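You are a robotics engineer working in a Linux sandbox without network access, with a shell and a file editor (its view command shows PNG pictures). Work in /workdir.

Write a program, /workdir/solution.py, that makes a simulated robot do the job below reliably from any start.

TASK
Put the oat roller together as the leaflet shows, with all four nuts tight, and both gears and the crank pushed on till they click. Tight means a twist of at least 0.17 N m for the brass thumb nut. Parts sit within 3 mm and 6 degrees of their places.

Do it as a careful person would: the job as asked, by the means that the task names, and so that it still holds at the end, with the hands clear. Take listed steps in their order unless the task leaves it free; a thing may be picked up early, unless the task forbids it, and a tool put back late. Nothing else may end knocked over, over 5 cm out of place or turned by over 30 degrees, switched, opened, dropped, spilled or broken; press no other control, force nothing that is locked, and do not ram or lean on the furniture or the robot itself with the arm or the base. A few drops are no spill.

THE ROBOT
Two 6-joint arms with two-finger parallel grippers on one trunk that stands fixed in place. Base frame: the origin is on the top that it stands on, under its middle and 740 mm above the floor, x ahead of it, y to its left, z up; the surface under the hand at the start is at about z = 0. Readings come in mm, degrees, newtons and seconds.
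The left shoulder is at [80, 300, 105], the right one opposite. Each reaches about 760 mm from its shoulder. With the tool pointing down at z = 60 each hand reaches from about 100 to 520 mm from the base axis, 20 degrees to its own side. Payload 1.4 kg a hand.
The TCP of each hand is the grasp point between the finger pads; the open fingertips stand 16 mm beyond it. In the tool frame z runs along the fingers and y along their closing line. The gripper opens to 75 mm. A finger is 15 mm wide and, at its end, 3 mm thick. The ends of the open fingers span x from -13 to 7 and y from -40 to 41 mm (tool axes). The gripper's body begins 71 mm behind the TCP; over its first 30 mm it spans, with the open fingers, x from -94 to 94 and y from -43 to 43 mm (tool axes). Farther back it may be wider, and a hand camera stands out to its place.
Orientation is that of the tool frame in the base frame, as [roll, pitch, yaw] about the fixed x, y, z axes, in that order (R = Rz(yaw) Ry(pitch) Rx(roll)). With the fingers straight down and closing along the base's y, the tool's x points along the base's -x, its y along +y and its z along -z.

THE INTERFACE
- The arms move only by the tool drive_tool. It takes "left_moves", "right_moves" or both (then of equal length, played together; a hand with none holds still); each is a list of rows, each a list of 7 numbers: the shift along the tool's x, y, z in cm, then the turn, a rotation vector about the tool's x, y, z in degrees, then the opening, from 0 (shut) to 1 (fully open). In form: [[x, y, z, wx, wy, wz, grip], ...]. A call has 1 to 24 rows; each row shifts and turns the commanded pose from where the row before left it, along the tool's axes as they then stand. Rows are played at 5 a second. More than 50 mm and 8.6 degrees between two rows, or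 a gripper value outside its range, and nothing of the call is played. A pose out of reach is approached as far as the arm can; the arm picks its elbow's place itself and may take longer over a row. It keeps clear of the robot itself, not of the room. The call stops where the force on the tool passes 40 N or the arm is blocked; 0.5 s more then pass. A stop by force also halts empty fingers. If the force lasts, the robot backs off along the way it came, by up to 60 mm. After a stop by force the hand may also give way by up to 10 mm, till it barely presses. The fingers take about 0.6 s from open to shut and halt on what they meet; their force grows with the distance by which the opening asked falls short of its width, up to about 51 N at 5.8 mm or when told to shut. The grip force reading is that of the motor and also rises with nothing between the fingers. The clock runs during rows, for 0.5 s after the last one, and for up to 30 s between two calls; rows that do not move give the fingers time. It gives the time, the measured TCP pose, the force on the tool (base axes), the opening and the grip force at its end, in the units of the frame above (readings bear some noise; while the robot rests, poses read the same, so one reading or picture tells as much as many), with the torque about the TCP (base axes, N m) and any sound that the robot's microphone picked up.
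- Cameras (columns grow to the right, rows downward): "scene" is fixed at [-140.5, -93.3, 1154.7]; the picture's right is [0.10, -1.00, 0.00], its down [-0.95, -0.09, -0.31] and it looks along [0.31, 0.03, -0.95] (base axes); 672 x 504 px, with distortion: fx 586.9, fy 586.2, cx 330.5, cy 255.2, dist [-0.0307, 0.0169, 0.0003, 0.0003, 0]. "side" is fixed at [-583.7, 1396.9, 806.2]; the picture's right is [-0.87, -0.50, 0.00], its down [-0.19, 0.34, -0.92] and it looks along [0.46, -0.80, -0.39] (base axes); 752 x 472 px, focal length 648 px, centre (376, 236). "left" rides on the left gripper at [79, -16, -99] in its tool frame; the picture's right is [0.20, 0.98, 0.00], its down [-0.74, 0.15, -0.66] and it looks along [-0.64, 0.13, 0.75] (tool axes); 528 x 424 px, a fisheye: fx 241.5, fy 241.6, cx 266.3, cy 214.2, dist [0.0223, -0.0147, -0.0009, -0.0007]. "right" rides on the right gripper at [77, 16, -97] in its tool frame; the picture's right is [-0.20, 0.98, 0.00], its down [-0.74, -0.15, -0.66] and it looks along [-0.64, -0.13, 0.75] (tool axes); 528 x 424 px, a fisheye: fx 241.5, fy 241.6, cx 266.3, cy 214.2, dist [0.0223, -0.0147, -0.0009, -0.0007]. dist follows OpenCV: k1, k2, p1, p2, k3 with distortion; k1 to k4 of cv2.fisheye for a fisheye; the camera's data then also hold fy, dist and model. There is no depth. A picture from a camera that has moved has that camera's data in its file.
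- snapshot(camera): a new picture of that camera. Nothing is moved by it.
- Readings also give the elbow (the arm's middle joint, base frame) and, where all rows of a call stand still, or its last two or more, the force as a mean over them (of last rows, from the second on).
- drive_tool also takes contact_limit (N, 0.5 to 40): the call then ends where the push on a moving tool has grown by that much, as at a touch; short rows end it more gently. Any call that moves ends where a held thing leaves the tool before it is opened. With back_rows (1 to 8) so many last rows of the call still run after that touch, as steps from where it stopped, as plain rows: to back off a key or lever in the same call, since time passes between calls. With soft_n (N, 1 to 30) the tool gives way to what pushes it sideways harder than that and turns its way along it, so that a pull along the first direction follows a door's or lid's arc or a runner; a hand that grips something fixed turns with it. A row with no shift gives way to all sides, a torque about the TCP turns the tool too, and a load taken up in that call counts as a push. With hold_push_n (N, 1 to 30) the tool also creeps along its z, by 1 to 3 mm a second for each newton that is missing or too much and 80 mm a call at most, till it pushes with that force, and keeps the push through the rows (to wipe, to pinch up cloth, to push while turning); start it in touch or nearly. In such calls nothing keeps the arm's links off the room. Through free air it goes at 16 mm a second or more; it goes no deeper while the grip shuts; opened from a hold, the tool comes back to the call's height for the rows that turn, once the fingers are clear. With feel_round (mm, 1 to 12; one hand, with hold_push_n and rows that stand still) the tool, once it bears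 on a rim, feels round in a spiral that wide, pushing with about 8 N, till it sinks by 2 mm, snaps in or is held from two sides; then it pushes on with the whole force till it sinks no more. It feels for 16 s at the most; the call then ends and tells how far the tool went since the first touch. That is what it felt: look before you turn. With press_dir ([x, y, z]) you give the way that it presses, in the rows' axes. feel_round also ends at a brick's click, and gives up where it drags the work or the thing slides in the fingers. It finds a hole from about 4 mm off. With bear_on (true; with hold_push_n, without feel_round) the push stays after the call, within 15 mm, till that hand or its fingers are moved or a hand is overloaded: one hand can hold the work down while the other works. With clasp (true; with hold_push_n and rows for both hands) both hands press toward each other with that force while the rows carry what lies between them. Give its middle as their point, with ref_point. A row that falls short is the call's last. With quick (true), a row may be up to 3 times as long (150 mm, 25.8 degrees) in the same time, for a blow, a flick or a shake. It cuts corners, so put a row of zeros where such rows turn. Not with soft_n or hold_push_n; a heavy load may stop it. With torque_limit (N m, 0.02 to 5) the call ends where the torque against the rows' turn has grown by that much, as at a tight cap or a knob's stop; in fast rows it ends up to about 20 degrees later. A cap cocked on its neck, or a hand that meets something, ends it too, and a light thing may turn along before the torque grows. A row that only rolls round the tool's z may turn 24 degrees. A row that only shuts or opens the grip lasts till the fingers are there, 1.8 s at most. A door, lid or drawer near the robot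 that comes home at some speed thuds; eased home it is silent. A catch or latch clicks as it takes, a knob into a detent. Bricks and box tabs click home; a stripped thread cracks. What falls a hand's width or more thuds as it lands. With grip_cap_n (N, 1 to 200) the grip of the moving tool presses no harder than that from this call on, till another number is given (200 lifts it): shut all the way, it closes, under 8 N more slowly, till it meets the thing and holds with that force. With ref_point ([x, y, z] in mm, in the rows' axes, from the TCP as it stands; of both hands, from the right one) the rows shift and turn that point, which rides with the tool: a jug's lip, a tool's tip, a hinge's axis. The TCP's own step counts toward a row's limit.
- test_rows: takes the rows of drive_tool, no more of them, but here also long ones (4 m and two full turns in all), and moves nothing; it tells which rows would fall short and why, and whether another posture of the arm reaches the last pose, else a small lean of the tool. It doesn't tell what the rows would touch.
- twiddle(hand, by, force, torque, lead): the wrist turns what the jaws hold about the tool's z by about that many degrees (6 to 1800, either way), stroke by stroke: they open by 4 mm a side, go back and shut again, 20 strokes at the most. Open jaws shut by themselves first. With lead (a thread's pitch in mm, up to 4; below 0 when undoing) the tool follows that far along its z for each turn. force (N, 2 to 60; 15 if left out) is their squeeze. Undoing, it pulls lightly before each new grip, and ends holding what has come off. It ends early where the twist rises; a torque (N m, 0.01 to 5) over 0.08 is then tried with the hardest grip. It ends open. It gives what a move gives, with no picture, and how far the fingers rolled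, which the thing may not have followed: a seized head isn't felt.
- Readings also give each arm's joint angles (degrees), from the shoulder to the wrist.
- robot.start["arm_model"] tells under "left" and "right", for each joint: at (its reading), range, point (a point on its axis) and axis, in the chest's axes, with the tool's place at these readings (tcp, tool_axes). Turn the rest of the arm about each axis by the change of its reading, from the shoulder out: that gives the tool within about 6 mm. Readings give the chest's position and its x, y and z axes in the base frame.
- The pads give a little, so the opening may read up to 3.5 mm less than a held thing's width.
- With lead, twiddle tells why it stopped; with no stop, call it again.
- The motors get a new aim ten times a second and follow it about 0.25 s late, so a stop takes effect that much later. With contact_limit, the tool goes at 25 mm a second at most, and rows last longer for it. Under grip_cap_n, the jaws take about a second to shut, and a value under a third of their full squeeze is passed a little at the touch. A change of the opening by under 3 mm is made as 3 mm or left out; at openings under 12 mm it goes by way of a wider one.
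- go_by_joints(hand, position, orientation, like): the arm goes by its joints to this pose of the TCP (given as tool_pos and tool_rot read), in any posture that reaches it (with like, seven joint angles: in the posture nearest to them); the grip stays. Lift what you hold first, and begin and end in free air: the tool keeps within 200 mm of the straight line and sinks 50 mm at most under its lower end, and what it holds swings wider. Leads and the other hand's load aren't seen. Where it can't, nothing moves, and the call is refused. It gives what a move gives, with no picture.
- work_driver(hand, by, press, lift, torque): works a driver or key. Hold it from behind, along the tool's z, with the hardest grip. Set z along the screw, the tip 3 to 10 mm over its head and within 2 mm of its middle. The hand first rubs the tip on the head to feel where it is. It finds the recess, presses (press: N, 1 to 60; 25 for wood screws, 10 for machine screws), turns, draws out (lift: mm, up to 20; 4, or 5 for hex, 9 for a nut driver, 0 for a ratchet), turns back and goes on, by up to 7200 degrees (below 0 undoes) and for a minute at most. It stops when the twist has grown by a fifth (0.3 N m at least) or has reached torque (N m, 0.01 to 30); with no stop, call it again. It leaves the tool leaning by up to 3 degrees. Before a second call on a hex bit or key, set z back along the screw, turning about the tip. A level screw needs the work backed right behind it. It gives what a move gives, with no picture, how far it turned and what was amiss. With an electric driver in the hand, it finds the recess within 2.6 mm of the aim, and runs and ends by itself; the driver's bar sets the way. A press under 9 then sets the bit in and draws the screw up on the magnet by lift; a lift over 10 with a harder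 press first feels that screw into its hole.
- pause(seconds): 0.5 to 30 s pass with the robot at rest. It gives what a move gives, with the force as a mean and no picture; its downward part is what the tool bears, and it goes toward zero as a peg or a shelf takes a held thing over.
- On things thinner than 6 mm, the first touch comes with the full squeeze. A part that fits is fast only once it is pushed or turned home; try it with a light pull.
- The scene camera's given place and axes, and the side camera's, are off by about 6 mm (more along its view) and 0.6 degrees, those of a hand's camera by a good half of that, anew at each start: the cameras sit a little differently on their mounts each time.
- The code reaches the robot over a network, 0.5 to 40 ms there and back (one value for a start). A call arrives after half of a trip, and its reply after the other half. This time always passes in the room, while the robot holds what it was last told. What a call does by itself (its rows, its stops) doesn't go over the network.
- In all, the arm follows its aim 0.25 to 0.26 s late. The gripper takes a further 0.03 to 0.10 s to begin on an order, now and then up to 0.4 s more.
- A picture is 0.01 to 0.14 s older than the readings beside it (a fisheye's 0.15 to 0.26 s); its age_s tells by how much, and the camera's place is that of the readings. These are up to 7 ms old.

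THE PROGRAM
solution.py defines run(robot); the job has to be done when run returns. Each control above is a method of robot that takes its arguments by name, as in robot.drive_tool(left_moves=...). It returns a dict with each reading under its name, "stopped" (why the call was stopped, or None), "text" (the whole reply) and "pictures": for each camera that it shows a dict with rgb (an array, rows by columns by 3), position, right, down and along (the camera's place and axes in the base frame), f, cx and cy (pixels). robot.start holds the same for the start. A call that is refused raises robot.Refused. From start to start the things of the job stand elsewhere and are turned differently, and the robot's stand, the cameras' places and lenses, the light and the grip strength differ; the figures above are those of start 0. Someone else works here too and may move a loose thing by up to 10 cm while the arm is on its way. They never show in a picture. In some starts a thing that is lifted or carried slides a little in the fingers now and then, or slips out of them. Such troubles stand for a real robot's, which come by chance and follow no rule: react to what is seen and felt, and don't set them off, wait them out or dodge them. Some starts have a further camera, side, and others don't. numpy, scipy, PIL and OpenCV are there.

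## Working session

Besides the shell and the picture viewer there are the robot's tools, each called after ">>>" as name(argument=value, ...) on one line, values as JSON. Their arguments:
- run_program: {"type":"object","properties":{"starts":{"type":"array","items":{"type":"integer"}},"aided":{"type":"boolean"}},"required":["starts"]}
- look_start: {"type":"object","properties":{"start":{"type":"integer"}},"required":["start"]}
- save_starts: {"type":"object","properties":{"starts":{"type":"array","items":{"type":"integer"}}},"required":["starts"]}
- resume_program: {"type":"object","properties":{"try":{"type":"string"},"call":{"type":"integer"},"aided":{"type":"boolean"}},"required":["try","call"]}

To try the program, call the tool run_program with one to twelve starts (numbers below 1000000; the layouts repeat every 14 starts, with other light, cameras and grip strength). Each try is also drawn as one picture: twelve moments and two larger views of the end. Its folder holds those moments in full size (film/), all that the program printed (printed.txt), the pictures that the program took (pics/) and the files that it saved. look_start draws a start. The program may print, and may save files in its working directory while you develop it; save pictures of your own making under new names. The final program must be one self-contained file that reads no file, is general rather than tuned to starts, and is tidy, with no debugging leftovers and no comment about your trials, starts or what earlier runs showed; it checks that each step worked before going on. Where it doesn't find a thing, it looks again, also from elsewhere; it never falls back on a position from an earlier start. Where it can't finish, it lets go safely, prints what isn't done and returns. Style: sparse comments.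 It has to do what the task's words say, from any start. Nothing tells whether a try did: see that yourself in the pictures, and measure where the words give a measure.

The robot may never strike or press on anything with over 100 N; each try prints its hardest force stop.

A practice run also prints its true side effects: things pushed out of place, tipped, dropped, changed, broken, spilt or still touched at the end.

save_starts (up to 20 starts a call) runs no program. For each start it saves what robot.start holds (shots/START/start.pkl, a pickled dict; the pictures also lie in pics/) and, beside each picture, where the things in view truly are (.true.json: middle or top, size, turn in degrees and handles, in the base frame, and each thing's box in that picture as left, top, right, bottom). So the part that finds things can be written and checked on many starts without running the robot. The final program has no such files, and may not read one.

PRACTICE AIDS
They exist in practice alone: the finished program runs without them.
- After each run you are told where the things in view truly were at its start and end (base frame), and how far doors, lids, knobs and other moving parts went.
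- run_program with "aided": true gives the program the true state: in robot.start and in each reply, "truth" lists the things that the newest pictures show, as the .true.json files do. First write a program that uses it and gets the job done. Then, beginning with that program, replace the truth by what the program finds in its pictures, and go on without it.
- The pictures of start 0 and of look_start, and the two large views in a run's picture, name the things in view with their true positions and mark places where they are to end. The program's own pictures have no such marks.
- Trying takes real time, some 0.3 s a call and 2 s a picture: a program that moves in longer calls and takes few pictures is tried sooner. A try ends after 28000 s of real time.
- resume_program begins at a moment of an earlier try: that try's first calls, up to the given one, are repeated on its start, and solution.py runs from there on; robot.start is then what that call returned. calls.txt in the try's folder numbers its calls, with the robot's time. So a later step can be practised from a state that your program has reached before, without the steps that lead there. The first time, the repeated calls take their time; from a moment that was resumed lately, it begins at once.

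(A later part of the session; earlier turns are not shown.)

```bash
cd /workdir; wc -l src/*.py; cat src/k_haul.py
```

```text
   235 src/a_geom.py
   149 src/b_shape.py
    67 src/c_view.py
   133 src/d_parts.py
   445 src/e_world.py
   259 src/g_plan.py
   307 src/h_find.py
   145 src/h_marm.py
   143 src/i_a_scout.py
   335 src/i_job.py
   202 src/j_move.py
   242 src/k_haul.py
   337 src/l_job.py
    94 src/z_dev.py
  3093 total


# ---------------------------------------------------------------- bringing the base to where it can be worked on

SWING = 170.0
XS, YS, YAWS = np.arange(-40, 810, 10.0), np.arange(-760, 770, 10.0), np.arange(0, 360, 6.0)
RELAY_COST = 1.5


def spin(v, angle):
    c, s = np.cos(angle), np.sin(angle)
    return np.stack([c * v[..., 0] - s * v[..., 1], s * v[..., 0] + c * v[..., 1]], -1)


def trail(stud, step, pieces=4):
    """How the base (x, y, yaw in radians, from where it stood) swings behind a stud that is drawn along a step."""
    states, yaw = [], np.zeros(stud.shape[:-1])
    for k in range(pieces):
        lever = unit(spin(stud, yaw))
        yaw = yaw + (lever[..., 0] * step[..., 1] - lever[..., 1] * step[..., 0]) / pieces / SWING
        states.append(np.concatenate([stud + step * (k + 1) / pieces - spin(stud, yaw), yaw[..., None]], -1))
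    return np.stack(states, -2)


STROKES = np.array([(stud, length * spin(unit(stud), np.radians(angle))) for stud in STUDS
                    for angle in range(-100, 101, 25) for length in (45, 80, 120)])
TRAILS = trail(STROKES[:, 0], STROKES[:, 1])


def flat_pose(state):
    return moved(rz(np.degrees(state[..., 2])), state * [1, 1, 0])


def flat_state(T):
    return np.r_[T[:2, 3], np.radians(yaw_of(T))]


def onward(state, move):
    return np.concatenate([state[..., :2] + spin(move, state[..., 2]), state[..., 2:] + move[..., 2:]], -1)


def cell(state):
    return (np.round(np.degrees(state[..., 2]) / 6).astype(int) % len(YAWS),
            *(np.clip(np.round((state[..., k] - ticks[0]) / 10).astype(int), 0, len(ticks) - 1) for k, ticks in enumerate((XS, YS))))


def contacts(outlines, margin):
    """For each yaw and place of the base, one bit for each outline that it comes near."""
    ring = margin * spin(np.array([1.0, 0]), np.arange(8) * np.pi / 4)
    plate = (np.array(list(product((-85, 85), (-72, 72))))[:, None] + ring).reshape(-1, 2)
    bits = np.zeros((len(YAWS), len(XS), len(YS)), np.int32)
    for k, outline in enumerate(outlines):
        outline = outline[ConvexHull(outline[:, :2]).vertices, :2] - (XS[0], YS[0])
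        for layer, yaw in zip(bits, np.radians(YAWS)):
            P = np.round(1.6 * (outline[:, None] + spin(plate, yaw)).reshape(-1, 2)[:, ::-1]).astype(np.int32)
            layer |= cv2.fillConvexPoly(np.zeros_like(layer), cv2.convexHull(P), 1 << k, shift=4)
    return bits


def outline(thing):
    return apply(thing.pose, thing.shape.hull)


class Hauler(Mover):
    def seat_table(self, arm, kind, ways, before):
        """The cost of seating a part by one of some (cost, grip) ways, beside those `before`, by the base's distance and turn."""
        place, goals = SEATS[kind][0], SEATS[kind][0].goals(kind)[::2]
        kit = np.vstack([apply(seat.goal, shape_of(k).skin[0]) for k in before for seat in SEATS[k]] + [shape_of('base').skin[0]])
        kit = kit[np.linalg.norm(kit - apply(place.goal, shape_of(kind).middle), axis=1) < 140]
        bases = np.array([shift(*arm.chain.foot[:2]) @ shift(r) for r in range(180, 661, 20)])[:, None] @ rz(np.arange(0, 360, 10.0))
        table, there = np.full(bases.shape[:2], 9.0), SimpleNamespace(push=place.push, out=bases[..., :3, :3] @ place.out, turns=place.turns)
        for (own, grip), goal in product(ways, goals):
            G, hand = goal @ grip.tool, hand_shape(round(grip.opening(2)), arm.chain.sign)
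            path = place.paths(G)
            if G[2, 2] < 0.1 and all(hand_room(hand, T, kit) > 1.6 for T in path[:3]):
                cost = own + 0.6 * G[2, 1] ** 2 + strain(arm, bases[..., None, :, :] @ path[[0, 3, 4]]).max(-1)
                np.minimum(table, cost + place_costs(arm, there, goal, bases @ G), out=table)
        return table + 0.3 * beyond(table, 0, 3) ** 2 + 0.3 * maximum_filter(table, 3, mode=('nearest', 'wrap'))

    def seat_tables(self, arm):
        """Tables for each roller as the first and as the second, taken from the cradle, and for the other awkward parts."""
        room, tables = Room(arm, [t for t in self.loose() + [self.base] if t.kind not in ROLLERS], alone=True), []
        for kind, mate in (ROLLERS, ROLLERS[::-1]):
            ways = [(way.cost, way.grip) for way in pick_choices(room, kind, self.world.of(kind)[0].pose, grips_of(kind)).some(99)]
            tables += [self.seat_table(arm, kind, ways, before) for before in (['frame'], ['frame', mate])]
        for kind in ('box', *CLICKING):
            tables.append(self.seat_table(arm, kind, [(g.cost, g) for g in grips_for(*self.world.of(kind))], list(SEATS)[:list(SEATS).index(kind)]))
        return tables

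    def awkwardness(self):
        """For each yaw and place of the base, what it would cost to put the kit together there."""
        yaw, P, parts = np.radians(YAWS)[:, None, None], np.dstack(np.meshgrid(XS, YS, indexing='ij')), np.inf
        for arm in self.arms:
            d, r = P - arm.chain.foot[:2], reach_of(arm, P)
            turned = np.degrees(yaw - np.arctan2(d[..., 1], d[..., 0])) % 360
            at = np.clip(np.round((r - 180) / 20).astype(int), 0, 24), np.round(turned / 10).astype(int) % 36
            parts = np.minimum(parts, np.float32([table[at] + beyond(r, 320, 470) / 30 for table in self.seat_tables(arm)]))
        fluted, fluted_last, black, black_last, *others = parts
        cost = 0.6 * (np.minimum(fluted + black_last, black + fluted_last) + sum(others))
        cost += (beyond(np.min([reach_of(arm, P) for arm in self.arms], 0), 0, 440) / 25) ** 2
        tall = floor_map(apply(self.world.of('leaflet')[0].pose, shape_of('leaflet').skin[0]))
        for ahead, room in ((0, 175), (150, 110), (220, 110)):
            cost += np.minimum((beyond(tall(P + spin(np.array([ahead, 0]), yaw)), room, np.inf) / 20) ** 2, 9)
        for thing in self.loose():
            cost += 0.6 * np.all([(reach_of(arm, thing.middle) > 640) | (reach_of(arm, P) > 520) for arm in self.arms], 0)
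            arm = min(self.arms, key=lambda a: reach_of(a, thing.middle))
            if reach_of(arm, thing.middle) > 560 or thing.kind in ROLLERS:
                lane = floor_map(np.linspace(arm.chain.foot, thing.middle, 200))
                cost += np.minimum((beyond(lane(P), 150, np.inf) / 40) ** 2, 3) * (reach_of(arm, thing.middle) > 480)
        for corner, side in product(product((-85, 85), (-72, 72)), self.table):
            cost[P @ side[:2] + spin(np.array(corner), yaw) @ side[:2] + side[2] > 25] = np.inf
        return cost

    def base_route(self, awkward, stuck, barred):
        """The cheapest strokes for the base, the states that it passes, and the things that must make way."""
        free = [t for t in self.loose() if t.kind not in ROLLERS and t not in stuck and min(reach_of(a, t.middle) for a in self.arms) < 640]
        fixed = [outline(t) for t in self.world.known if t not in free and t is not self.base]
        fixed += [*np.split(FOOT_PLATES, 2), np.array(list(product((-100, 45), (-45, 45))))]
        blocked = (contacts(fixed, 8) > 0) | (awkward == np.inf)
        touched, crowded = (contacts(list(map(outline, free)), margin) for margin in (6, 26))
        finish = awkward + 1.5 * (contacts(fixed, 26) > 0)
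        hope = np.where(blocked, np.inf, finish).astype(np.float32)
        for _, (axis, step) in product(range(36), enumerate((0.13, 0.07, 0.07))):
            np.minimum(hope, np.minimum(np.roll(hope, 1, axis), np.roll(hope, -1, axis)) + np.float32(step), out=hope)
        start = flat_state(self.base.pose)
        states, cost, bits, strokes = start[None], np.zeros(1), np.zeros(1, np.int32), np.zeros((1, 0), int)
        best = np.inf, [], 0
        for depth in range(12):
            last = bits | crowded[cell(states)] * bool(depth)
            total = cost + RELAY_COST * np.bitwise_count(last) + np.minimum(finish[cell(states)], 1e4)
            if total.min() < best[0]:
                best = total.min(), strokes[total.argmin()], last[total.argmin()]
            passed = onward(states[:, None, None], TRAILS)
            ends = [states[:, None, :2] + spin(v, states[:, None, 2]) for v in (STROKES[:, 0], STROKES.sum(1))]
            effort = np.min([sum((beyond(reach_of(arm, end), 230, 520) / 70) ** 2 for end in ends) for arm in self.arms], 0)
            allowed = (effort < 9) & ~blocked[cell(passed)].any(-1)
            if not depth:
                allowed[0, barred] = False
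            i, k = np.nonzero(allowed)
            states, cost, strokes = passed[i, k, -1], cost[i] + 1 + effort[i, k], np.c_[strokes[i], k]
            bits = bits[i] | np.bitwise_or.reduce(touched[cell(passed[i, k])], -1)
            order = np.argsort(cost + RELAY_COST * np.bitwise_count(bits) + hope[cell(states)])
            order = order[np.sort(np.unique(np.ravel_multi_index([c[order] // 2 for c in cell(states)], hope.shape), return_index=True)[1])][:2500]
            states, cost, bits, strokes = states[order], cost[order], bits[order], strokes[order]
            if not len(order) or cost.min() + hope.min() > best[0]:
                break
        passed = [start]
        for k in best[1]:
            passed += list(onward(passed[-1], TRAILS[k]))
        log('ROUTE', round(best[0], 1), list(best[1]), 'from', start * [1, 1, 57.3], 'to', passed[-1] * [1, 1, 57.3], round(finish[cell(passed[-1])], 1), round(hope.min(), 1), [t.kind for k, t in enumerate(free) if best[2] >> k & 1])  #D
        return list(best[1]), passed, [t for k, t in enumerate(free) if best[2] >> k & 1]

    def reserve(self, states):
        end = flat_pose(states[-1])
        self.reserved = [(*apply(flat_pose(state), (x, y, 0))[:2], 52) for state in states for x, y in product((-52, 0, 52), (-38, 38))]
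        self.reserved += [(*apply(end, (x, 0, 0))[:2], r) for x, r in ((0, 135), (130, 55), (190, 55))]

    def haul_ways(self, stroke):
        base, (stud, step) = self.base, STROKES[stroke]
        grips = [g for g in grips_of('base') if np.allclose(g.centre[:2], stud)]
        force, ways = base.pose[:3, :3] @ np.r_[3.5 * unit(step), 10], []
        for arm in self.arms:
            ends = []
            for T in (base.pose, base.pose @ flat_pose(TRAILS[stroke, -1])):
                room, G = Room(arm, (base,), [(base.shape, T)], True), T @ np.array([g.tool for g in grips])[:, None]
                stretched = beyond(arm.joints_for(G, False)[0][..., 2], 72, np.inf) / 6
                ends.append(Choices(room, grips, pick_paths(G), (6, 4), wrench(arm, G, force) + stretched))
            ways += cheapest(*ends)
        return by_cost(ways)

    def haul(self, stroke, way):
        """Takes most of the base's weight at one stud and draws it along the table; True if it followed."""
        base, arm, (stud, step) = self.base, way.arm, STROKES[stroke]
        self.grasp(base, way)
        arm.fingers(0)
        if not 1.5 < arm.opening < 8:
            raise Trouble('the grip on a stud failed')
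        B, point, tool = base.pose, apply(inv(arm.hold.tool), arm.hold.centre), inv(base.pose) @ arm.pose
        start, push = apply(arm.pose, point), (point, B[:3, :3] @ np.r_[5 * unit(step), 19])
        way_points = moved(B @ flat_pose(TRAILS[stroke]) @ tool, 4 * UP)
        if arm.line(moved(B @ tool, 4 * UP), 3, trust=0, push=push):
            log('lift', arm.opening, apply(arm.pose, point) - start, arm.force, arm.torque, round(gap(arm.pose, B @ tool)[1], 1))  #D
            arm.follow(arm.joints_for(way_points)[0], 2 if reach_of(arm, start) > 540 else 7, trust=0, push=push)
        log('hauled', arm.opening, apply(arm.pose, point) - apply(way_points[-1], point), arm.force, arm.torque, round(gap(arm.pose, way_points[-1])[1], 1), arm.stopped)  #D
        T = B @ flat_pose(trail(stud, ((apply(arm.pose, point) - start) @ B[:3, :3])[:2])[-1])
        self.world.put(base, T, None, spread((0.05, 0.05, 2 + np.linalg.norm(step) / 20), (2, 2, 0.1)), shift(*stud))
        arm.line(T @ tool, 3, trust=0)
        arm.fingers(arm.hold.opening(way.spare))
        arm.resync()
        arm.retreat(42)
        self.sight(arm, base)
        log('after', flat_state(T) * [1, 1, 57.3], flat_state(base.pose) * [1, 1, 57.3], base.match, 'planned', flat_state(B @ flat_pose(TRAILS[stroke, -1])) * [1, 1, 57.3], 'stud', stud, 'step', step)  #D
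        return np.linalg.norm(apply(base.pose, arm.hold.centre) - start) > 14

    def bring_base(self):
        awkward, stuck, barred, hauls = self.awkwardness(), [], [], 0
        for _ in range(36):
            in_the_way = []
            try:
                self.review()
                strokes, states, in_the_way = self.base_route(awkward, stuck, barred)
                if not strokes or hauls > 13:
                    break
                self.reserve(states)
                if in_the_way:
                    in_the_way.sort(key=lambda t: np.linalg.norm(t.middle - self.base.middle))
                    self.put_aside(in_the_way[0])
                    continue
                barred.append(strokes[0])
                for way in self.haul_ways(strokes[0])[:1]:
                    barred, hauls = [] if self.haul(strokes[0], way) else barred, hauls + 1
            except Trouble as trouble:
                stuck += [t for t in in_the_way[:1] if not t.lost]
                self.recover(trouble)
        self.reserve([flat_state(self.base.pose)])

    def recover(self, trouble):
        """Frees the hands after a step went wrong."""
        log('TROUBLE', repr(trouble), traceback.format_exc() if not isinstance(trouble, Trouble) else '')  #D
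        if self.tried:
            self.tried.cost, self.tried = self.tried.cost + 0.8, None
        for arm in self.arms:
            arm.resync()
            if arm.held:
                self.put_back(arm)
            elif arm.pose[2, 3] < 230:
                if arm.grip < arm.opening - 1:
                    arm.fingers(arm.opening + 10)
                arm.retreat(30)

    def put_back(self, arm):
        thing, place = arm.held, arm.place
        if place and place.left(thing.pose) < place.entry + 8 and gap(place.at(place.left(thing.pose)), thing.pose)[0] < 12:
            arm.line(place.at(place.entry + 16 - place.left(thing.pose), arm.pose), 4, trust=0)
        self.check_hold(arm, 2)
        grip, room = Grip(inv(thing.rel), arm.hold.centre, arm.hold.width, 0), Room(arm, alone=True, slack=2.5)
        if thing.kind in ROLLERS or place_choices(room, thing.kind, Place(thing.stood), [grip]).some(1):
            return self.set_down(arm, thing.stood)
        found = self.best_stop(thing, thing.stood, [SimpleNamespace(arm=arm, grip=grip, cost=0)])
        if not found:
            raise Trouble('there is no room for the %s' % thing.kind)
        self.set_down(arm, found[1])
```

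```bash
cd /workdir; cat src/i_job.py; cat mall.sh rep.sh mk.sh e.py
```

```text
# ---------------------------------------------------------------- carrying things

TIP = np.array([0.0, 0.0, 15.5])
SEARCH = np.array([(0, 0), (1.2, 0), (-1.2, 0), (0, 0), (0, 1), (0, -1), (2.4, 0), (-2.4, 0), (1.4, 1.2), (-1.4, -1.2), (1.4, -1.2), (-1.4, 1.2)])


class Place:
    """Where a thing is to go: it comes in against `out` and first meets its seat `entry` before the goal.

    It is let go `short` of the goal, leaning aside by `lean`, and comes to rest within `play` of `home` from the goal."""

    def __init__(self, goal, entry=0.0, play=None, out=UP, lean=(0, 0, 0), home=(0, 0, 0), short=0.0, turns=None, push=0.0):
        self.out, self.lean, self.home = np.array([out, lean, home], float)
        self.goal, self.entry, self.play, self.short, self.turns, self.push = goal, entry, play, short, turns, push

    def on(self, T):
        place = copy(self)
        place.goal, place.out, place.lean, place.home = T @ self.goal, *(T[:3, :3] @ v for v in (self.out, self.lean, self.home))
        return place

    def left(self, T):
        return (T[:3, 3] - self.goal[:3, 3]) @ self.out

    def at(self, distance, goal=None):
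        return moved(self.goal if goal is None else goal, self.out * distance)

    def goals(self, kind):
        return self.goal @ (symmetries(kind) if self.turns is None else self.turns)

    def paths(self, G):
        free = moved(self.at(self.short, G), self.home)
        return np.stack([free, self.at(self.entry / 2, G), free @ shift(z=-18), free @ shift(z=-36), self.at(self.entry + 16, G)], -3)


def shaft_seat(y, x, end, rest, push, turns=None):
    return Place(shift(x, y, SHAFT_Z) @ rest, end - x, spread(0.6, (0.5, 0.5, 0.5)), (1, 0, 0), turns=turns, push=push)


SEATS = {
    'frame': [Place(shift(STUD_X, 0, PLATE), STUD_TOP - PLATE, spread((0.1, 0.1, 0.8), (0.8, 0.6, 0.1)), lean=(2, 0, 0)).on(rz(a))
              for a in (0, 180)],
    'box': [Place(shift(0, -2.2, PLATE), FRAME_TOP - PLATE, spread((0.1, 0.1, 1), (1, 1, 0.1)), lean=(0, 4.5, 0), home=(0, 3, 0), short=5.5)],
    'fluted roller': [Place(shift(0, -ROLLER_Y, SHAFT_Z), 21, spread((0.1, 0.2, 0.5), (0.7, 0.5, 0.2)))],
    'black roller': [Place(shift(0, ROLLER_Y, SHAFT_Z), 21, spread((0.1, 0.2, 0.5), (0.7, 0.5, 0.2)))],
    'bar': [Place(shift(a * STUD_X, 0, FRAME_TOP), STUD_TOP - FRAME_TOP, spread((0.2, 0.2, 0.7), (0.5, 0.5, 0.1)),
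                  lean=(0.7 * a, 0, 0), short=5.5) for a in (-1, 1)],
    'nut': [Place(shift(*at, BAR_TOP), STUD_TOP - BAR_TOP, spread(0.3, (0.2, 0.2, 0.2)), short=6) for at in STUDS],
    'white gear': [shaft_seat(ROLLER_Y, 48, 60, ry(90), 16)],
    'brass gear': [shaft_seat(-ROLLER_Y, 48, 74, ry(90), 16)],
    'crank': [shaft_seat(-ROLLER_Y, 61, 74, np.eye(4), 8, rx(np.arange(-45, 46, 7.5)))],
    'hopper': [Place(shift(0, 0, BAR_TOP), 11, spread((0.2, 0.2, 1), (0.8, 0.8, 0.2)))],
    'lid': [Place(shift(0, 0, BAR_TOP + 70), 6, spread((0.2, 0.2, 1.5), (1.2, 1.2, 0.2)))]}


def pick_paths(G):
    return np.stack([G, G @ shift(z=-18), G @ shift(z=-42), moved(G, 22 * UP)], -3)


def slant(paths):
    """A cost for a tilted closing line; infinite where the hand would dip into the table."""
    low = apply(paths[:, 0], hand_shape(20, 1.0).hull)[..., 2].min(-1)
    return np.where(low > -4, 0.6 * paths[:, 0, 2, 1] ** 2, np.inf)


def wrench(arm, poses, force, slack=0.0):
    """A cost for what a push with the fingertips asks of the soft wrist."""
    torque = np.abs(arm.chain.effort(arm.joints_for(poses, False)[0], TIP, force)[..., 3:]).max(-1)
    return np.where(torque < 3 + slack / 5, torque ** 2 / 2, np.inf)


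def touches(spot, out, toward, azimuths, leans, opening=0):
    """Tool poses whose foremost fingertip corner touches a spot on a face that looks along `out`."""
    side = unit(np.cross(toward, out))
    frame = pose(np.array([np.cross(side, -out), side, -out]).T, spot)
    G = frame @ rz(np.array(azimuths, float))[:, None, None] @ ry(np.array(leans, float))[:, None] @ rz(np.arange(0, 360, 15.0))
    G, tips = G.reshape(-1, 4, 4), hand_shape(opening).hull
    tips = apply(G, tips[tips[:, 2] > 15]) - spot
    weight = np.exp(-(tips @ out))[..., None]
    contact = (tips * weight).sum(1) / weight.sum(1)
    return moved(G, -contact + (contact @ out - (tips @ out).min(1))[:, None] * out)


class Choices:
    """What each grip would cost one arm at one end of a carry; the exact cost is worked out on demand."""

    def __init__(self, room, grips, paths, spares, costs=0.0):
        self.room, self.grips, self.paths, self.spares, self.known = room, grips, paths, spares, {}
        self.costs = costs + slant(paths.reshape(-1, *paths.shape[2:])).reshape(paths.shape[:2])
        self.bound = (self.costs + strain(room.arm, paths, room.slack).max(-1)).min(1)

    def exact(self, i):
        """Cost, index of the path, and the room to leave beside each finger."""
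        if i not in self.known:
            for k, spare in enumerate(self.spares):
                cost, j = self.room.best(self.paths[i], self.costs[i], self.grips[i].opening(spare))
                self.known[i] = cost + k, j, spare
                if j is not None:
                    break
        return self.known[i]

    def some(self, count):
        """The cheaper of the ways that work."""
        order = [i for i in np.argsort(self.bound + [g.cost for g in self.grips]) if self.bound[i] < np.inf]
        return list(islice((Way(self, i) for i in order if self.exact(i)[0] < np.inf), count))


class Way:
    """How one arm uses one grip at one end of a carry."""

    def __init__(self, choices, i):
        self.arm, self.grip = choices.room.arm, choices.grips[i]
        cost, self.index, self.spare = choices.exact(i)
        self.cost, self.path, self.swept = cost + self.grip.cost, choices.paths[i][self.index], np.zeros((0, 4))

    @property
    def zone(self):
        """Spheres round the room that it needs."""
        arm, hand = self.arm, hand_shape(round(self.grip.opening(self.spare)), self.arm.chain.sign).balls
        C, r = arm_balls(arm, arm.joints_for(self.path[0], False)[0], False)
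        return np.vstack([np.c_[C, r], self.swept, *[placed(T, hand) for T in self.path]])


def placed(T, balls):
    return np.c_[apply(T, balls[:, :3]), balls[:, 3]]


def by_cost(ways):
    return sorted(ways, key=lambda way: way.cost)


def pick_choices(room, kind, T, grips):
    tools = np.array([g.tool for g in grips])[:, None]
    return Choices(room, grips, pick_paths(T @ symmetries(kind) @ tools), (6, 3))


def place_costs(arm, place, goals, G, slack=0.0):
    """What it costs to push a thing home with the tool at G, and to leave it swung away from its rest."""
    costs = wrench(arm, G, -place.push * place.out, slack) if place.push else 0.0
    return costs + 8 * (place.turns is not None) * (1 - goals[..., 2, 2])


def place_choices(room, kind, place, grips):
    goals = place.goals(kind)
    G = goals @ np.array([g.tool for g in grips])[:, None]
    return Choices(room, grips, place.paths(G), (3.5, 2), place_costs(room.arm, place, goals, G, room.slack))


def cheapest(first, second):
    """The way to pick whose grip serves both ends of a carry best, in a list that is empty if there is none."""
    own = np.array([g.cost for g in first.grips])
    bound, found = own + first.bound + second.bound, []
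    for i in np.argsort(bound):
        least = found[0].cost if found else np.inf
        if bound[i] >= least - 0.3:
            break
        cost = own[i] + second.exact(i)[0]
        if cost + first.bound[i] < least and cost + first.exact(i)[0] < least:
            found = [Way(first, i)]
            found[0].cost += second.exact(i)[0]
    return found


class Hands(Scout):
    """Picking up and putting down."""

    def grasp(self, thing, way):
        arm, grip, turn = way.arm, way.grip, symmetries(thing.kind)[way.index]
        tool, centre, self.tried = turn @ grip.tool, apply(turn, grip.centre), grip
        log('PICK', thing.kind, arm.side, np.round(thing.pose[:3, 3]), 'tool z', np.round((thing.pose @ tool)[:3, 2], 2), 'x', np.round((thing.pose @ tool)[:3, 0], 2), 'centre', grip.centre, 'cost', round(grip.cost, 2), round(way.cost, 2), way.spare)  #D
        self.go(arm, arm.joints_for(thing.pose @ tool @ shift(z=-42))[0], grip.opening(way.spare))
        self.world.loosen(thing, spread((0, 0, thing.kind not in ROUND), (1, 1, 0)), flat_axes(thing))
        self.sight(arm, thing)
        arm.line(thing.pose @ tool @ shift(z=-18))
        self.sight(arm, thing)
        arm.line(thing.pose @ tool, 8)
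        arm.settle(thing.pose @ tool, apply(inv(tool), centre), within=0.6)
        arm.hold = Grip(tool, centre, grip.width, grip.cost)

    def pick(self, thing, way):
        self.grasp(thing, way)
        arm, grip, tool, centre = way.arm, way.grip, way.arm.hold.tool, way.arm.hold.centre
        if thing.pose[2, 3] < 30:
            thing.stood = thing.pose
        self.world.hand_over(thing, arm)
        arm.fingers(0)
        log('closed', arm.opening, 'for', grip.width, 'rel', np.round(twist_of(inv(tool) @ inv(thing.rel)) * [57.3, 57.3, 57.3, 1, 1, 1], 1))  #D
        if not max(grip.width - 4.5, 0.8) < arm.opening < grip.width + 2.5:
            self.let_go(arm, max(grip.opening(way.spare), arm.opening + 6), None)
            thing.lost = True
            raise Trouble('the grip on the %s failed' % thing.kind)
        axes = pose(tool[:3, :3], centre)
        self.world.loosen(thing, spread((1.5, 0.5, 1.5), (0.4, 1.5, 0.4)), axes)
        self.world.pin(thing, inv(tool), spread((0.5, 20, 0.5), (20, 0.2, 20)), axes)
        arm.load = WEIGHT.get(thing.kind, 0.3)
        arm.line(moved(arm.pose, 22 * UP), 8, rest=2)
        self.check_hold(arm, 1.0)

    def check_hold(self, arm, slip):
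        """Sees how the held thing lies in the fingers now; True if it has slid."""
        thing, sd = arm.held, spread((0.4, 1.5, 0.8), (1, 0.1, 1))
        before, axes = thing.rel, pose(inv(thing.rel)[:3, :3], arm.hold.centre)
        self.world.loosen(thing, slip * sd, axes)
        arm.look()
        self.world.widen(arm, arm.view, thing, (4 * sd, 8 * sd), axes)
        log('in hand', np.round(twist_of(inv(arm.hold.tool) @ inv(thing.rel)) * [57.3, 57.3, 57.3, 1, 1, 1], 1), thing.match, 'F', arm.force, arm.torque)  #D
        return max(gap(before @ axes, thing.rel @ axes)) > 3.5

    def let_go(self, arm, opening, parent):
        thing = arm.held
        self.world.hand_over(thing, parent)
        arm.load, arm.push, arm.target = 0.0, None, arm.q
        arm.play([arm.chain.forward(arm.q)] * 3, [arm.grip, opening, opening])
        self.world.loosen(thing, spread(0.7, 0.7))
        arm.retreat()

    def carry(self, arm, place):
        """Brings the held thing to just before its place; returns the goal chosen and the room beside the fingers."""
        thing, arm.place = arm.held, place
        for _ in range(3):
            grip = Grip(inv(thing.rel), arm.hold.centre, arm.hold.width, 0)
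            cost, j, spare = place_choices(Room(arm, alone=True, slack=2.5), thing.kind, place, [grip]).exact(0)
            if j is None:
                raise Trouble('the %s cannot be put in place as it is held' % thing.kind)
            turn = inv(place.goal) @ place.goals(thing.kind)[j]
            log('CARRY', thing.kind, round(cost, 1), 'tool z', np.round((place.goal @ turn @ grip.tool)[:3, 2], 2))  #D
            self.go(arm, arm.joints_for(place.at(place.entry + 16) @ turn @ grip.tool)[0])
            if not self.check_hold(arm, 1.5):
                break
        return turn, spare

    def set_down(self, arm, T):
        thing, place = arm.held, Place(T, 8 * (arm.held.kind in ROLLERS))
        turn, spare = self.carry(arm, place)
        arm.line(place.at(5) @ turn @ inv(thing.rel))
        arm.line(place.at(-1.5) @ turn @ inv(thing.rel), 3, trust=0)
        self.let_go(arm, arm.hold.opening(spare), None)
        self.world.put_on_table(thing, T if thing.kind in ROLLERS else T @ turn, 2, 3)
        self.sight(arm, thing)

    def insert(self, arm, locate):
        """Feeds the held thing a little way into the place that `locate` gives from what is known."""
        thing = arm.held
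        turn, spare = self.carry(arm, locate())
        for offset in SEARCH:
            for _ in range(2):
                place = locate()
                T = place.at(place.entry + 3) @ turn @ inv(thing.rel)
                arm.line(T, 6)
                self.check_hold(arm, 0.3)
                place = locate()
                if gap(T @ thing.rel, place.at(place.entry + 3) @ turn)[0] < 1.5:
                    break
            across = unit(np.cross(place.out, thing.middle - arm.camera[:3, 3]))
            T = moved(place.at(place.entry + 2.5), offset @ np.array([np.cross(across, place.out), across])) @ turn @ inv(thing.rel)
            arm.line(T)
            arm.settle(T, thing.rel[:3, 3], place.out)
            before, depth = arm.force, 8.5 if place.push else min(5.0, place.entry - place.short - 1.5 * bool(place.short))
            arm.line(moved(T, -place.out * (2.5 + depth)), 1.5, trust=0, contact_limit=14)
            left, resisted = place.left(thing.pose), (arm.force - before) @ place.out > 5
            log('bite', offset, 'left', round(left, 1), 'of', place.entry, 'F', arm.force - before, arm.torque, 'off', self.off(thing, place, turn), arm.stopped)  #D
            if left < place.entry - 5.7 or (not place.push and not resisted and left < place.entry - depth + 1.9):
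                return turn, spare
            arm.line(T, 3, trust=0)
        raise Trouble('the %s does not go in' % thing.kind)

    def slide(self, arm, place, turn, end, lean=0.0, within=1.6, tries=7):
        """Slides the held thing on until it is `end` from its goal, freeing it where it catches; True if it got there."""
        thing, left = arm.held, None
        side = unit(np.cross(place.out, (0.1, 1, 0.1)))
        for k in range(tries):
            wander = lean + 1.2 * min(k, 1) * rotvec(2.4 * k * place.out) @ side
            tool = moved(place.goal, wander) @ turn @ inv(thing.rel)
            if k:
                arm.line(place.at(min(left + 2.5, place.entry - 2), tool), 3, trust=0)
            arm.line(place.at(end - 1.5, tool), 5, trust=0, contact_limit=6 + arm.load + 1.5 * k)
            if k % 3 == 2:
                self.check_hold(arm, 0.7)
            left = place.left(thing.pose)
            log('slide', k, 'F', arm.force, arm.torque, 'off', self.off(thing, place, turn), arm.stopped)  #D
            if left < end + within:
                return True
        return False

    def off(self, thing, place, turn):  #D
        return np.round(twist_of(inv(place.goal @ turn) @ thing.pose) * [57.3, 57.3, 57.3, 1, 1, 1], 1)  #D

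    def poise(self, spots, out, leans, force, distance, opening=0, skip=(), extra=()):
        """Brings a fingertip to some distance before one of some spots on a face that looks along `out`: (arm, touching pose)."""
        found = []
        for arm, spot in product(self.arms, spots):
            G = touches(spot, out, (0.1, 0.3, 1), range(0, 360, 30), leans, opening)
            paths = np.stack([moved(G, d * out) for d in (3, distance / 2, distance)], 1)
            cost, i = Room(arm, skip, extra, True).best(paths, wrench(arm, G, -force * out) + 2 * (1 + G[:, :3, 2] @ out), opening, 300)
            if i is not None:
                found.append((cost, arm, G[i]))
        if not found:
            raise Trouble('no finger gets to the place to push')
        cost, arm, G = min(found, key=lambda f: f[0])
        log('POISE', arm.side, cost, np.round(G[:3, 2], 2), np.round(out, 2))  #D
        self.go(arm, arm.joints_for(moved(G, distance * out))[0], opening)
        return arm, G

    def press(self, thing, place, spots, forces, opening=0):
        """Presses a thing on toward its place with the fingertips, at one of some spots (in its frame), till it clicks."""
        before = thing.pose
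        arm, G = self.poise(apply(before, spots), place.out, range(0, 61, 12), min(forces[-1], 18), 30, opening)
        arm.look()
        G = thing.pose @ inv(before) @ G
        arm.line(place.at(3, G))
        T = place.at(-place.left(thing.pose), G)
        self.push(arm, T, TIP, place.out, forces)
        arm.line(place.at(30, T))
        return arm

    def shove(self, thing, goal, spot, out):
        """Moves a light thing sideways to a goal, with a fingertip on a spot (in its frame) that looks along `out`."""
        before, distance = self.base.pose, max((apply(thing.pose, spot) - apply(goal, spot)) @ out, 0) + 14
        arm, G = self.poise([apply(goal, spot)], out, range(15, 91, 15), 3, distance, 0, (thing,), [(thing.shape, goal)])
        arm.look()
        G = self.base.pose @ inv(before) @ G
        arm.line(moved(G, distance * out))
        arm.line(moved(G, -0.8 * out), 2.5, trust=0, rest=3)
        arm.line(moved(G, 14 * out), 5)
        return arm

    def push(self, arm, T, point, out, forces):
        arm.clicked = False
        for force in forces:
            went = arm.line(T, 3, trust=0, push=(point, -force * out), rest=3)
            log('push', force, 'F', round(arm.force @ out, 1), arm.force, arm.torque, 'off', apply(arm.pose, point) - apply(T, point), round(gap(arm.pose, T)[1], 1), arm.clicked)  #D
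            if arm.clicked or not went or (apply(T, point) - apply(arm.pose, point)) @ out > 6:
                break
        arm.line(T, 3, trust=0)
export OMP_NUM_THREADS=1 OPENBLAS_NUM_THREADS=1
S=$1; shift
echo $@ | tr ' ' '\n' | xargs -P2 -I{} sh -c "timeout 900 python3 mock.py {} $S > /tmp/mock/{}.txt 2>&1"
for i in $@; do echo "$i: hauls $(grep -c 'PICK base' /tmp/mock/$i.txt) relays $(grep -c RELAY /tmp/mock/$i.txt) draws $(grep -c DRAW /tmp/mock/$i.txt) troubles $(grep -c TROUBLE /tmp/mock/$i.txt) $(tail -1 /tmp/mock/$i.txt | cut -c1-150)"; done
for i in $@; do echo "$i $(grep ROUTE /tmp/mock/$i.txt | tail -1 | sed 's/.*to//') $(grep -E "CARRY (white|brass|crank)" /tmp/mock/$i.txt | awk '{k=$4; a[k]=($5=="gear")?$6:$5} END{for(k in a) printf "%s %s ", k, a[k]}') $(grep -m1 SWING /tmp/mock/$i.txt | cut -d' ' -f4 | cut -c1-5) $(grep 'PICK crank' /tmp/mock/$i.txt | tail -1 | sed 's/.*centre//; s/cost.*//')"; done
cat src/*.py truthpose.py ${1:-e.py} > solution.py


def run(robot):
    robot = Counter(robot)
    job = Job(robot)
    log('cwd', os.getcwd(), os.cpu_count())
    for f, *a in job.steps():
        if time.time() - T0 > TIME_CAP: break
        name = a[0] if a and isinstance(a[0], str) else f.__name__
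        if name in ('white gear', 'crank') or name == 'nut' and not any(t.done for t in job.world.of('nut')): checkpoint(job, name.split()[0])
        try:
            job.persist(f, *a); log('STEP OK', name, 'clock', Counter.last.get('clock'))
        except Exception:
            log('STEP FAILED', name, traceback.format_exc()[-600:])
            if name in ('survey', 'frame', *ROLLERS): break
    for arm in job.arms:
        with suppress(Exception): job.park(arm)
    log('END')


TIME_CAP = 7000
```

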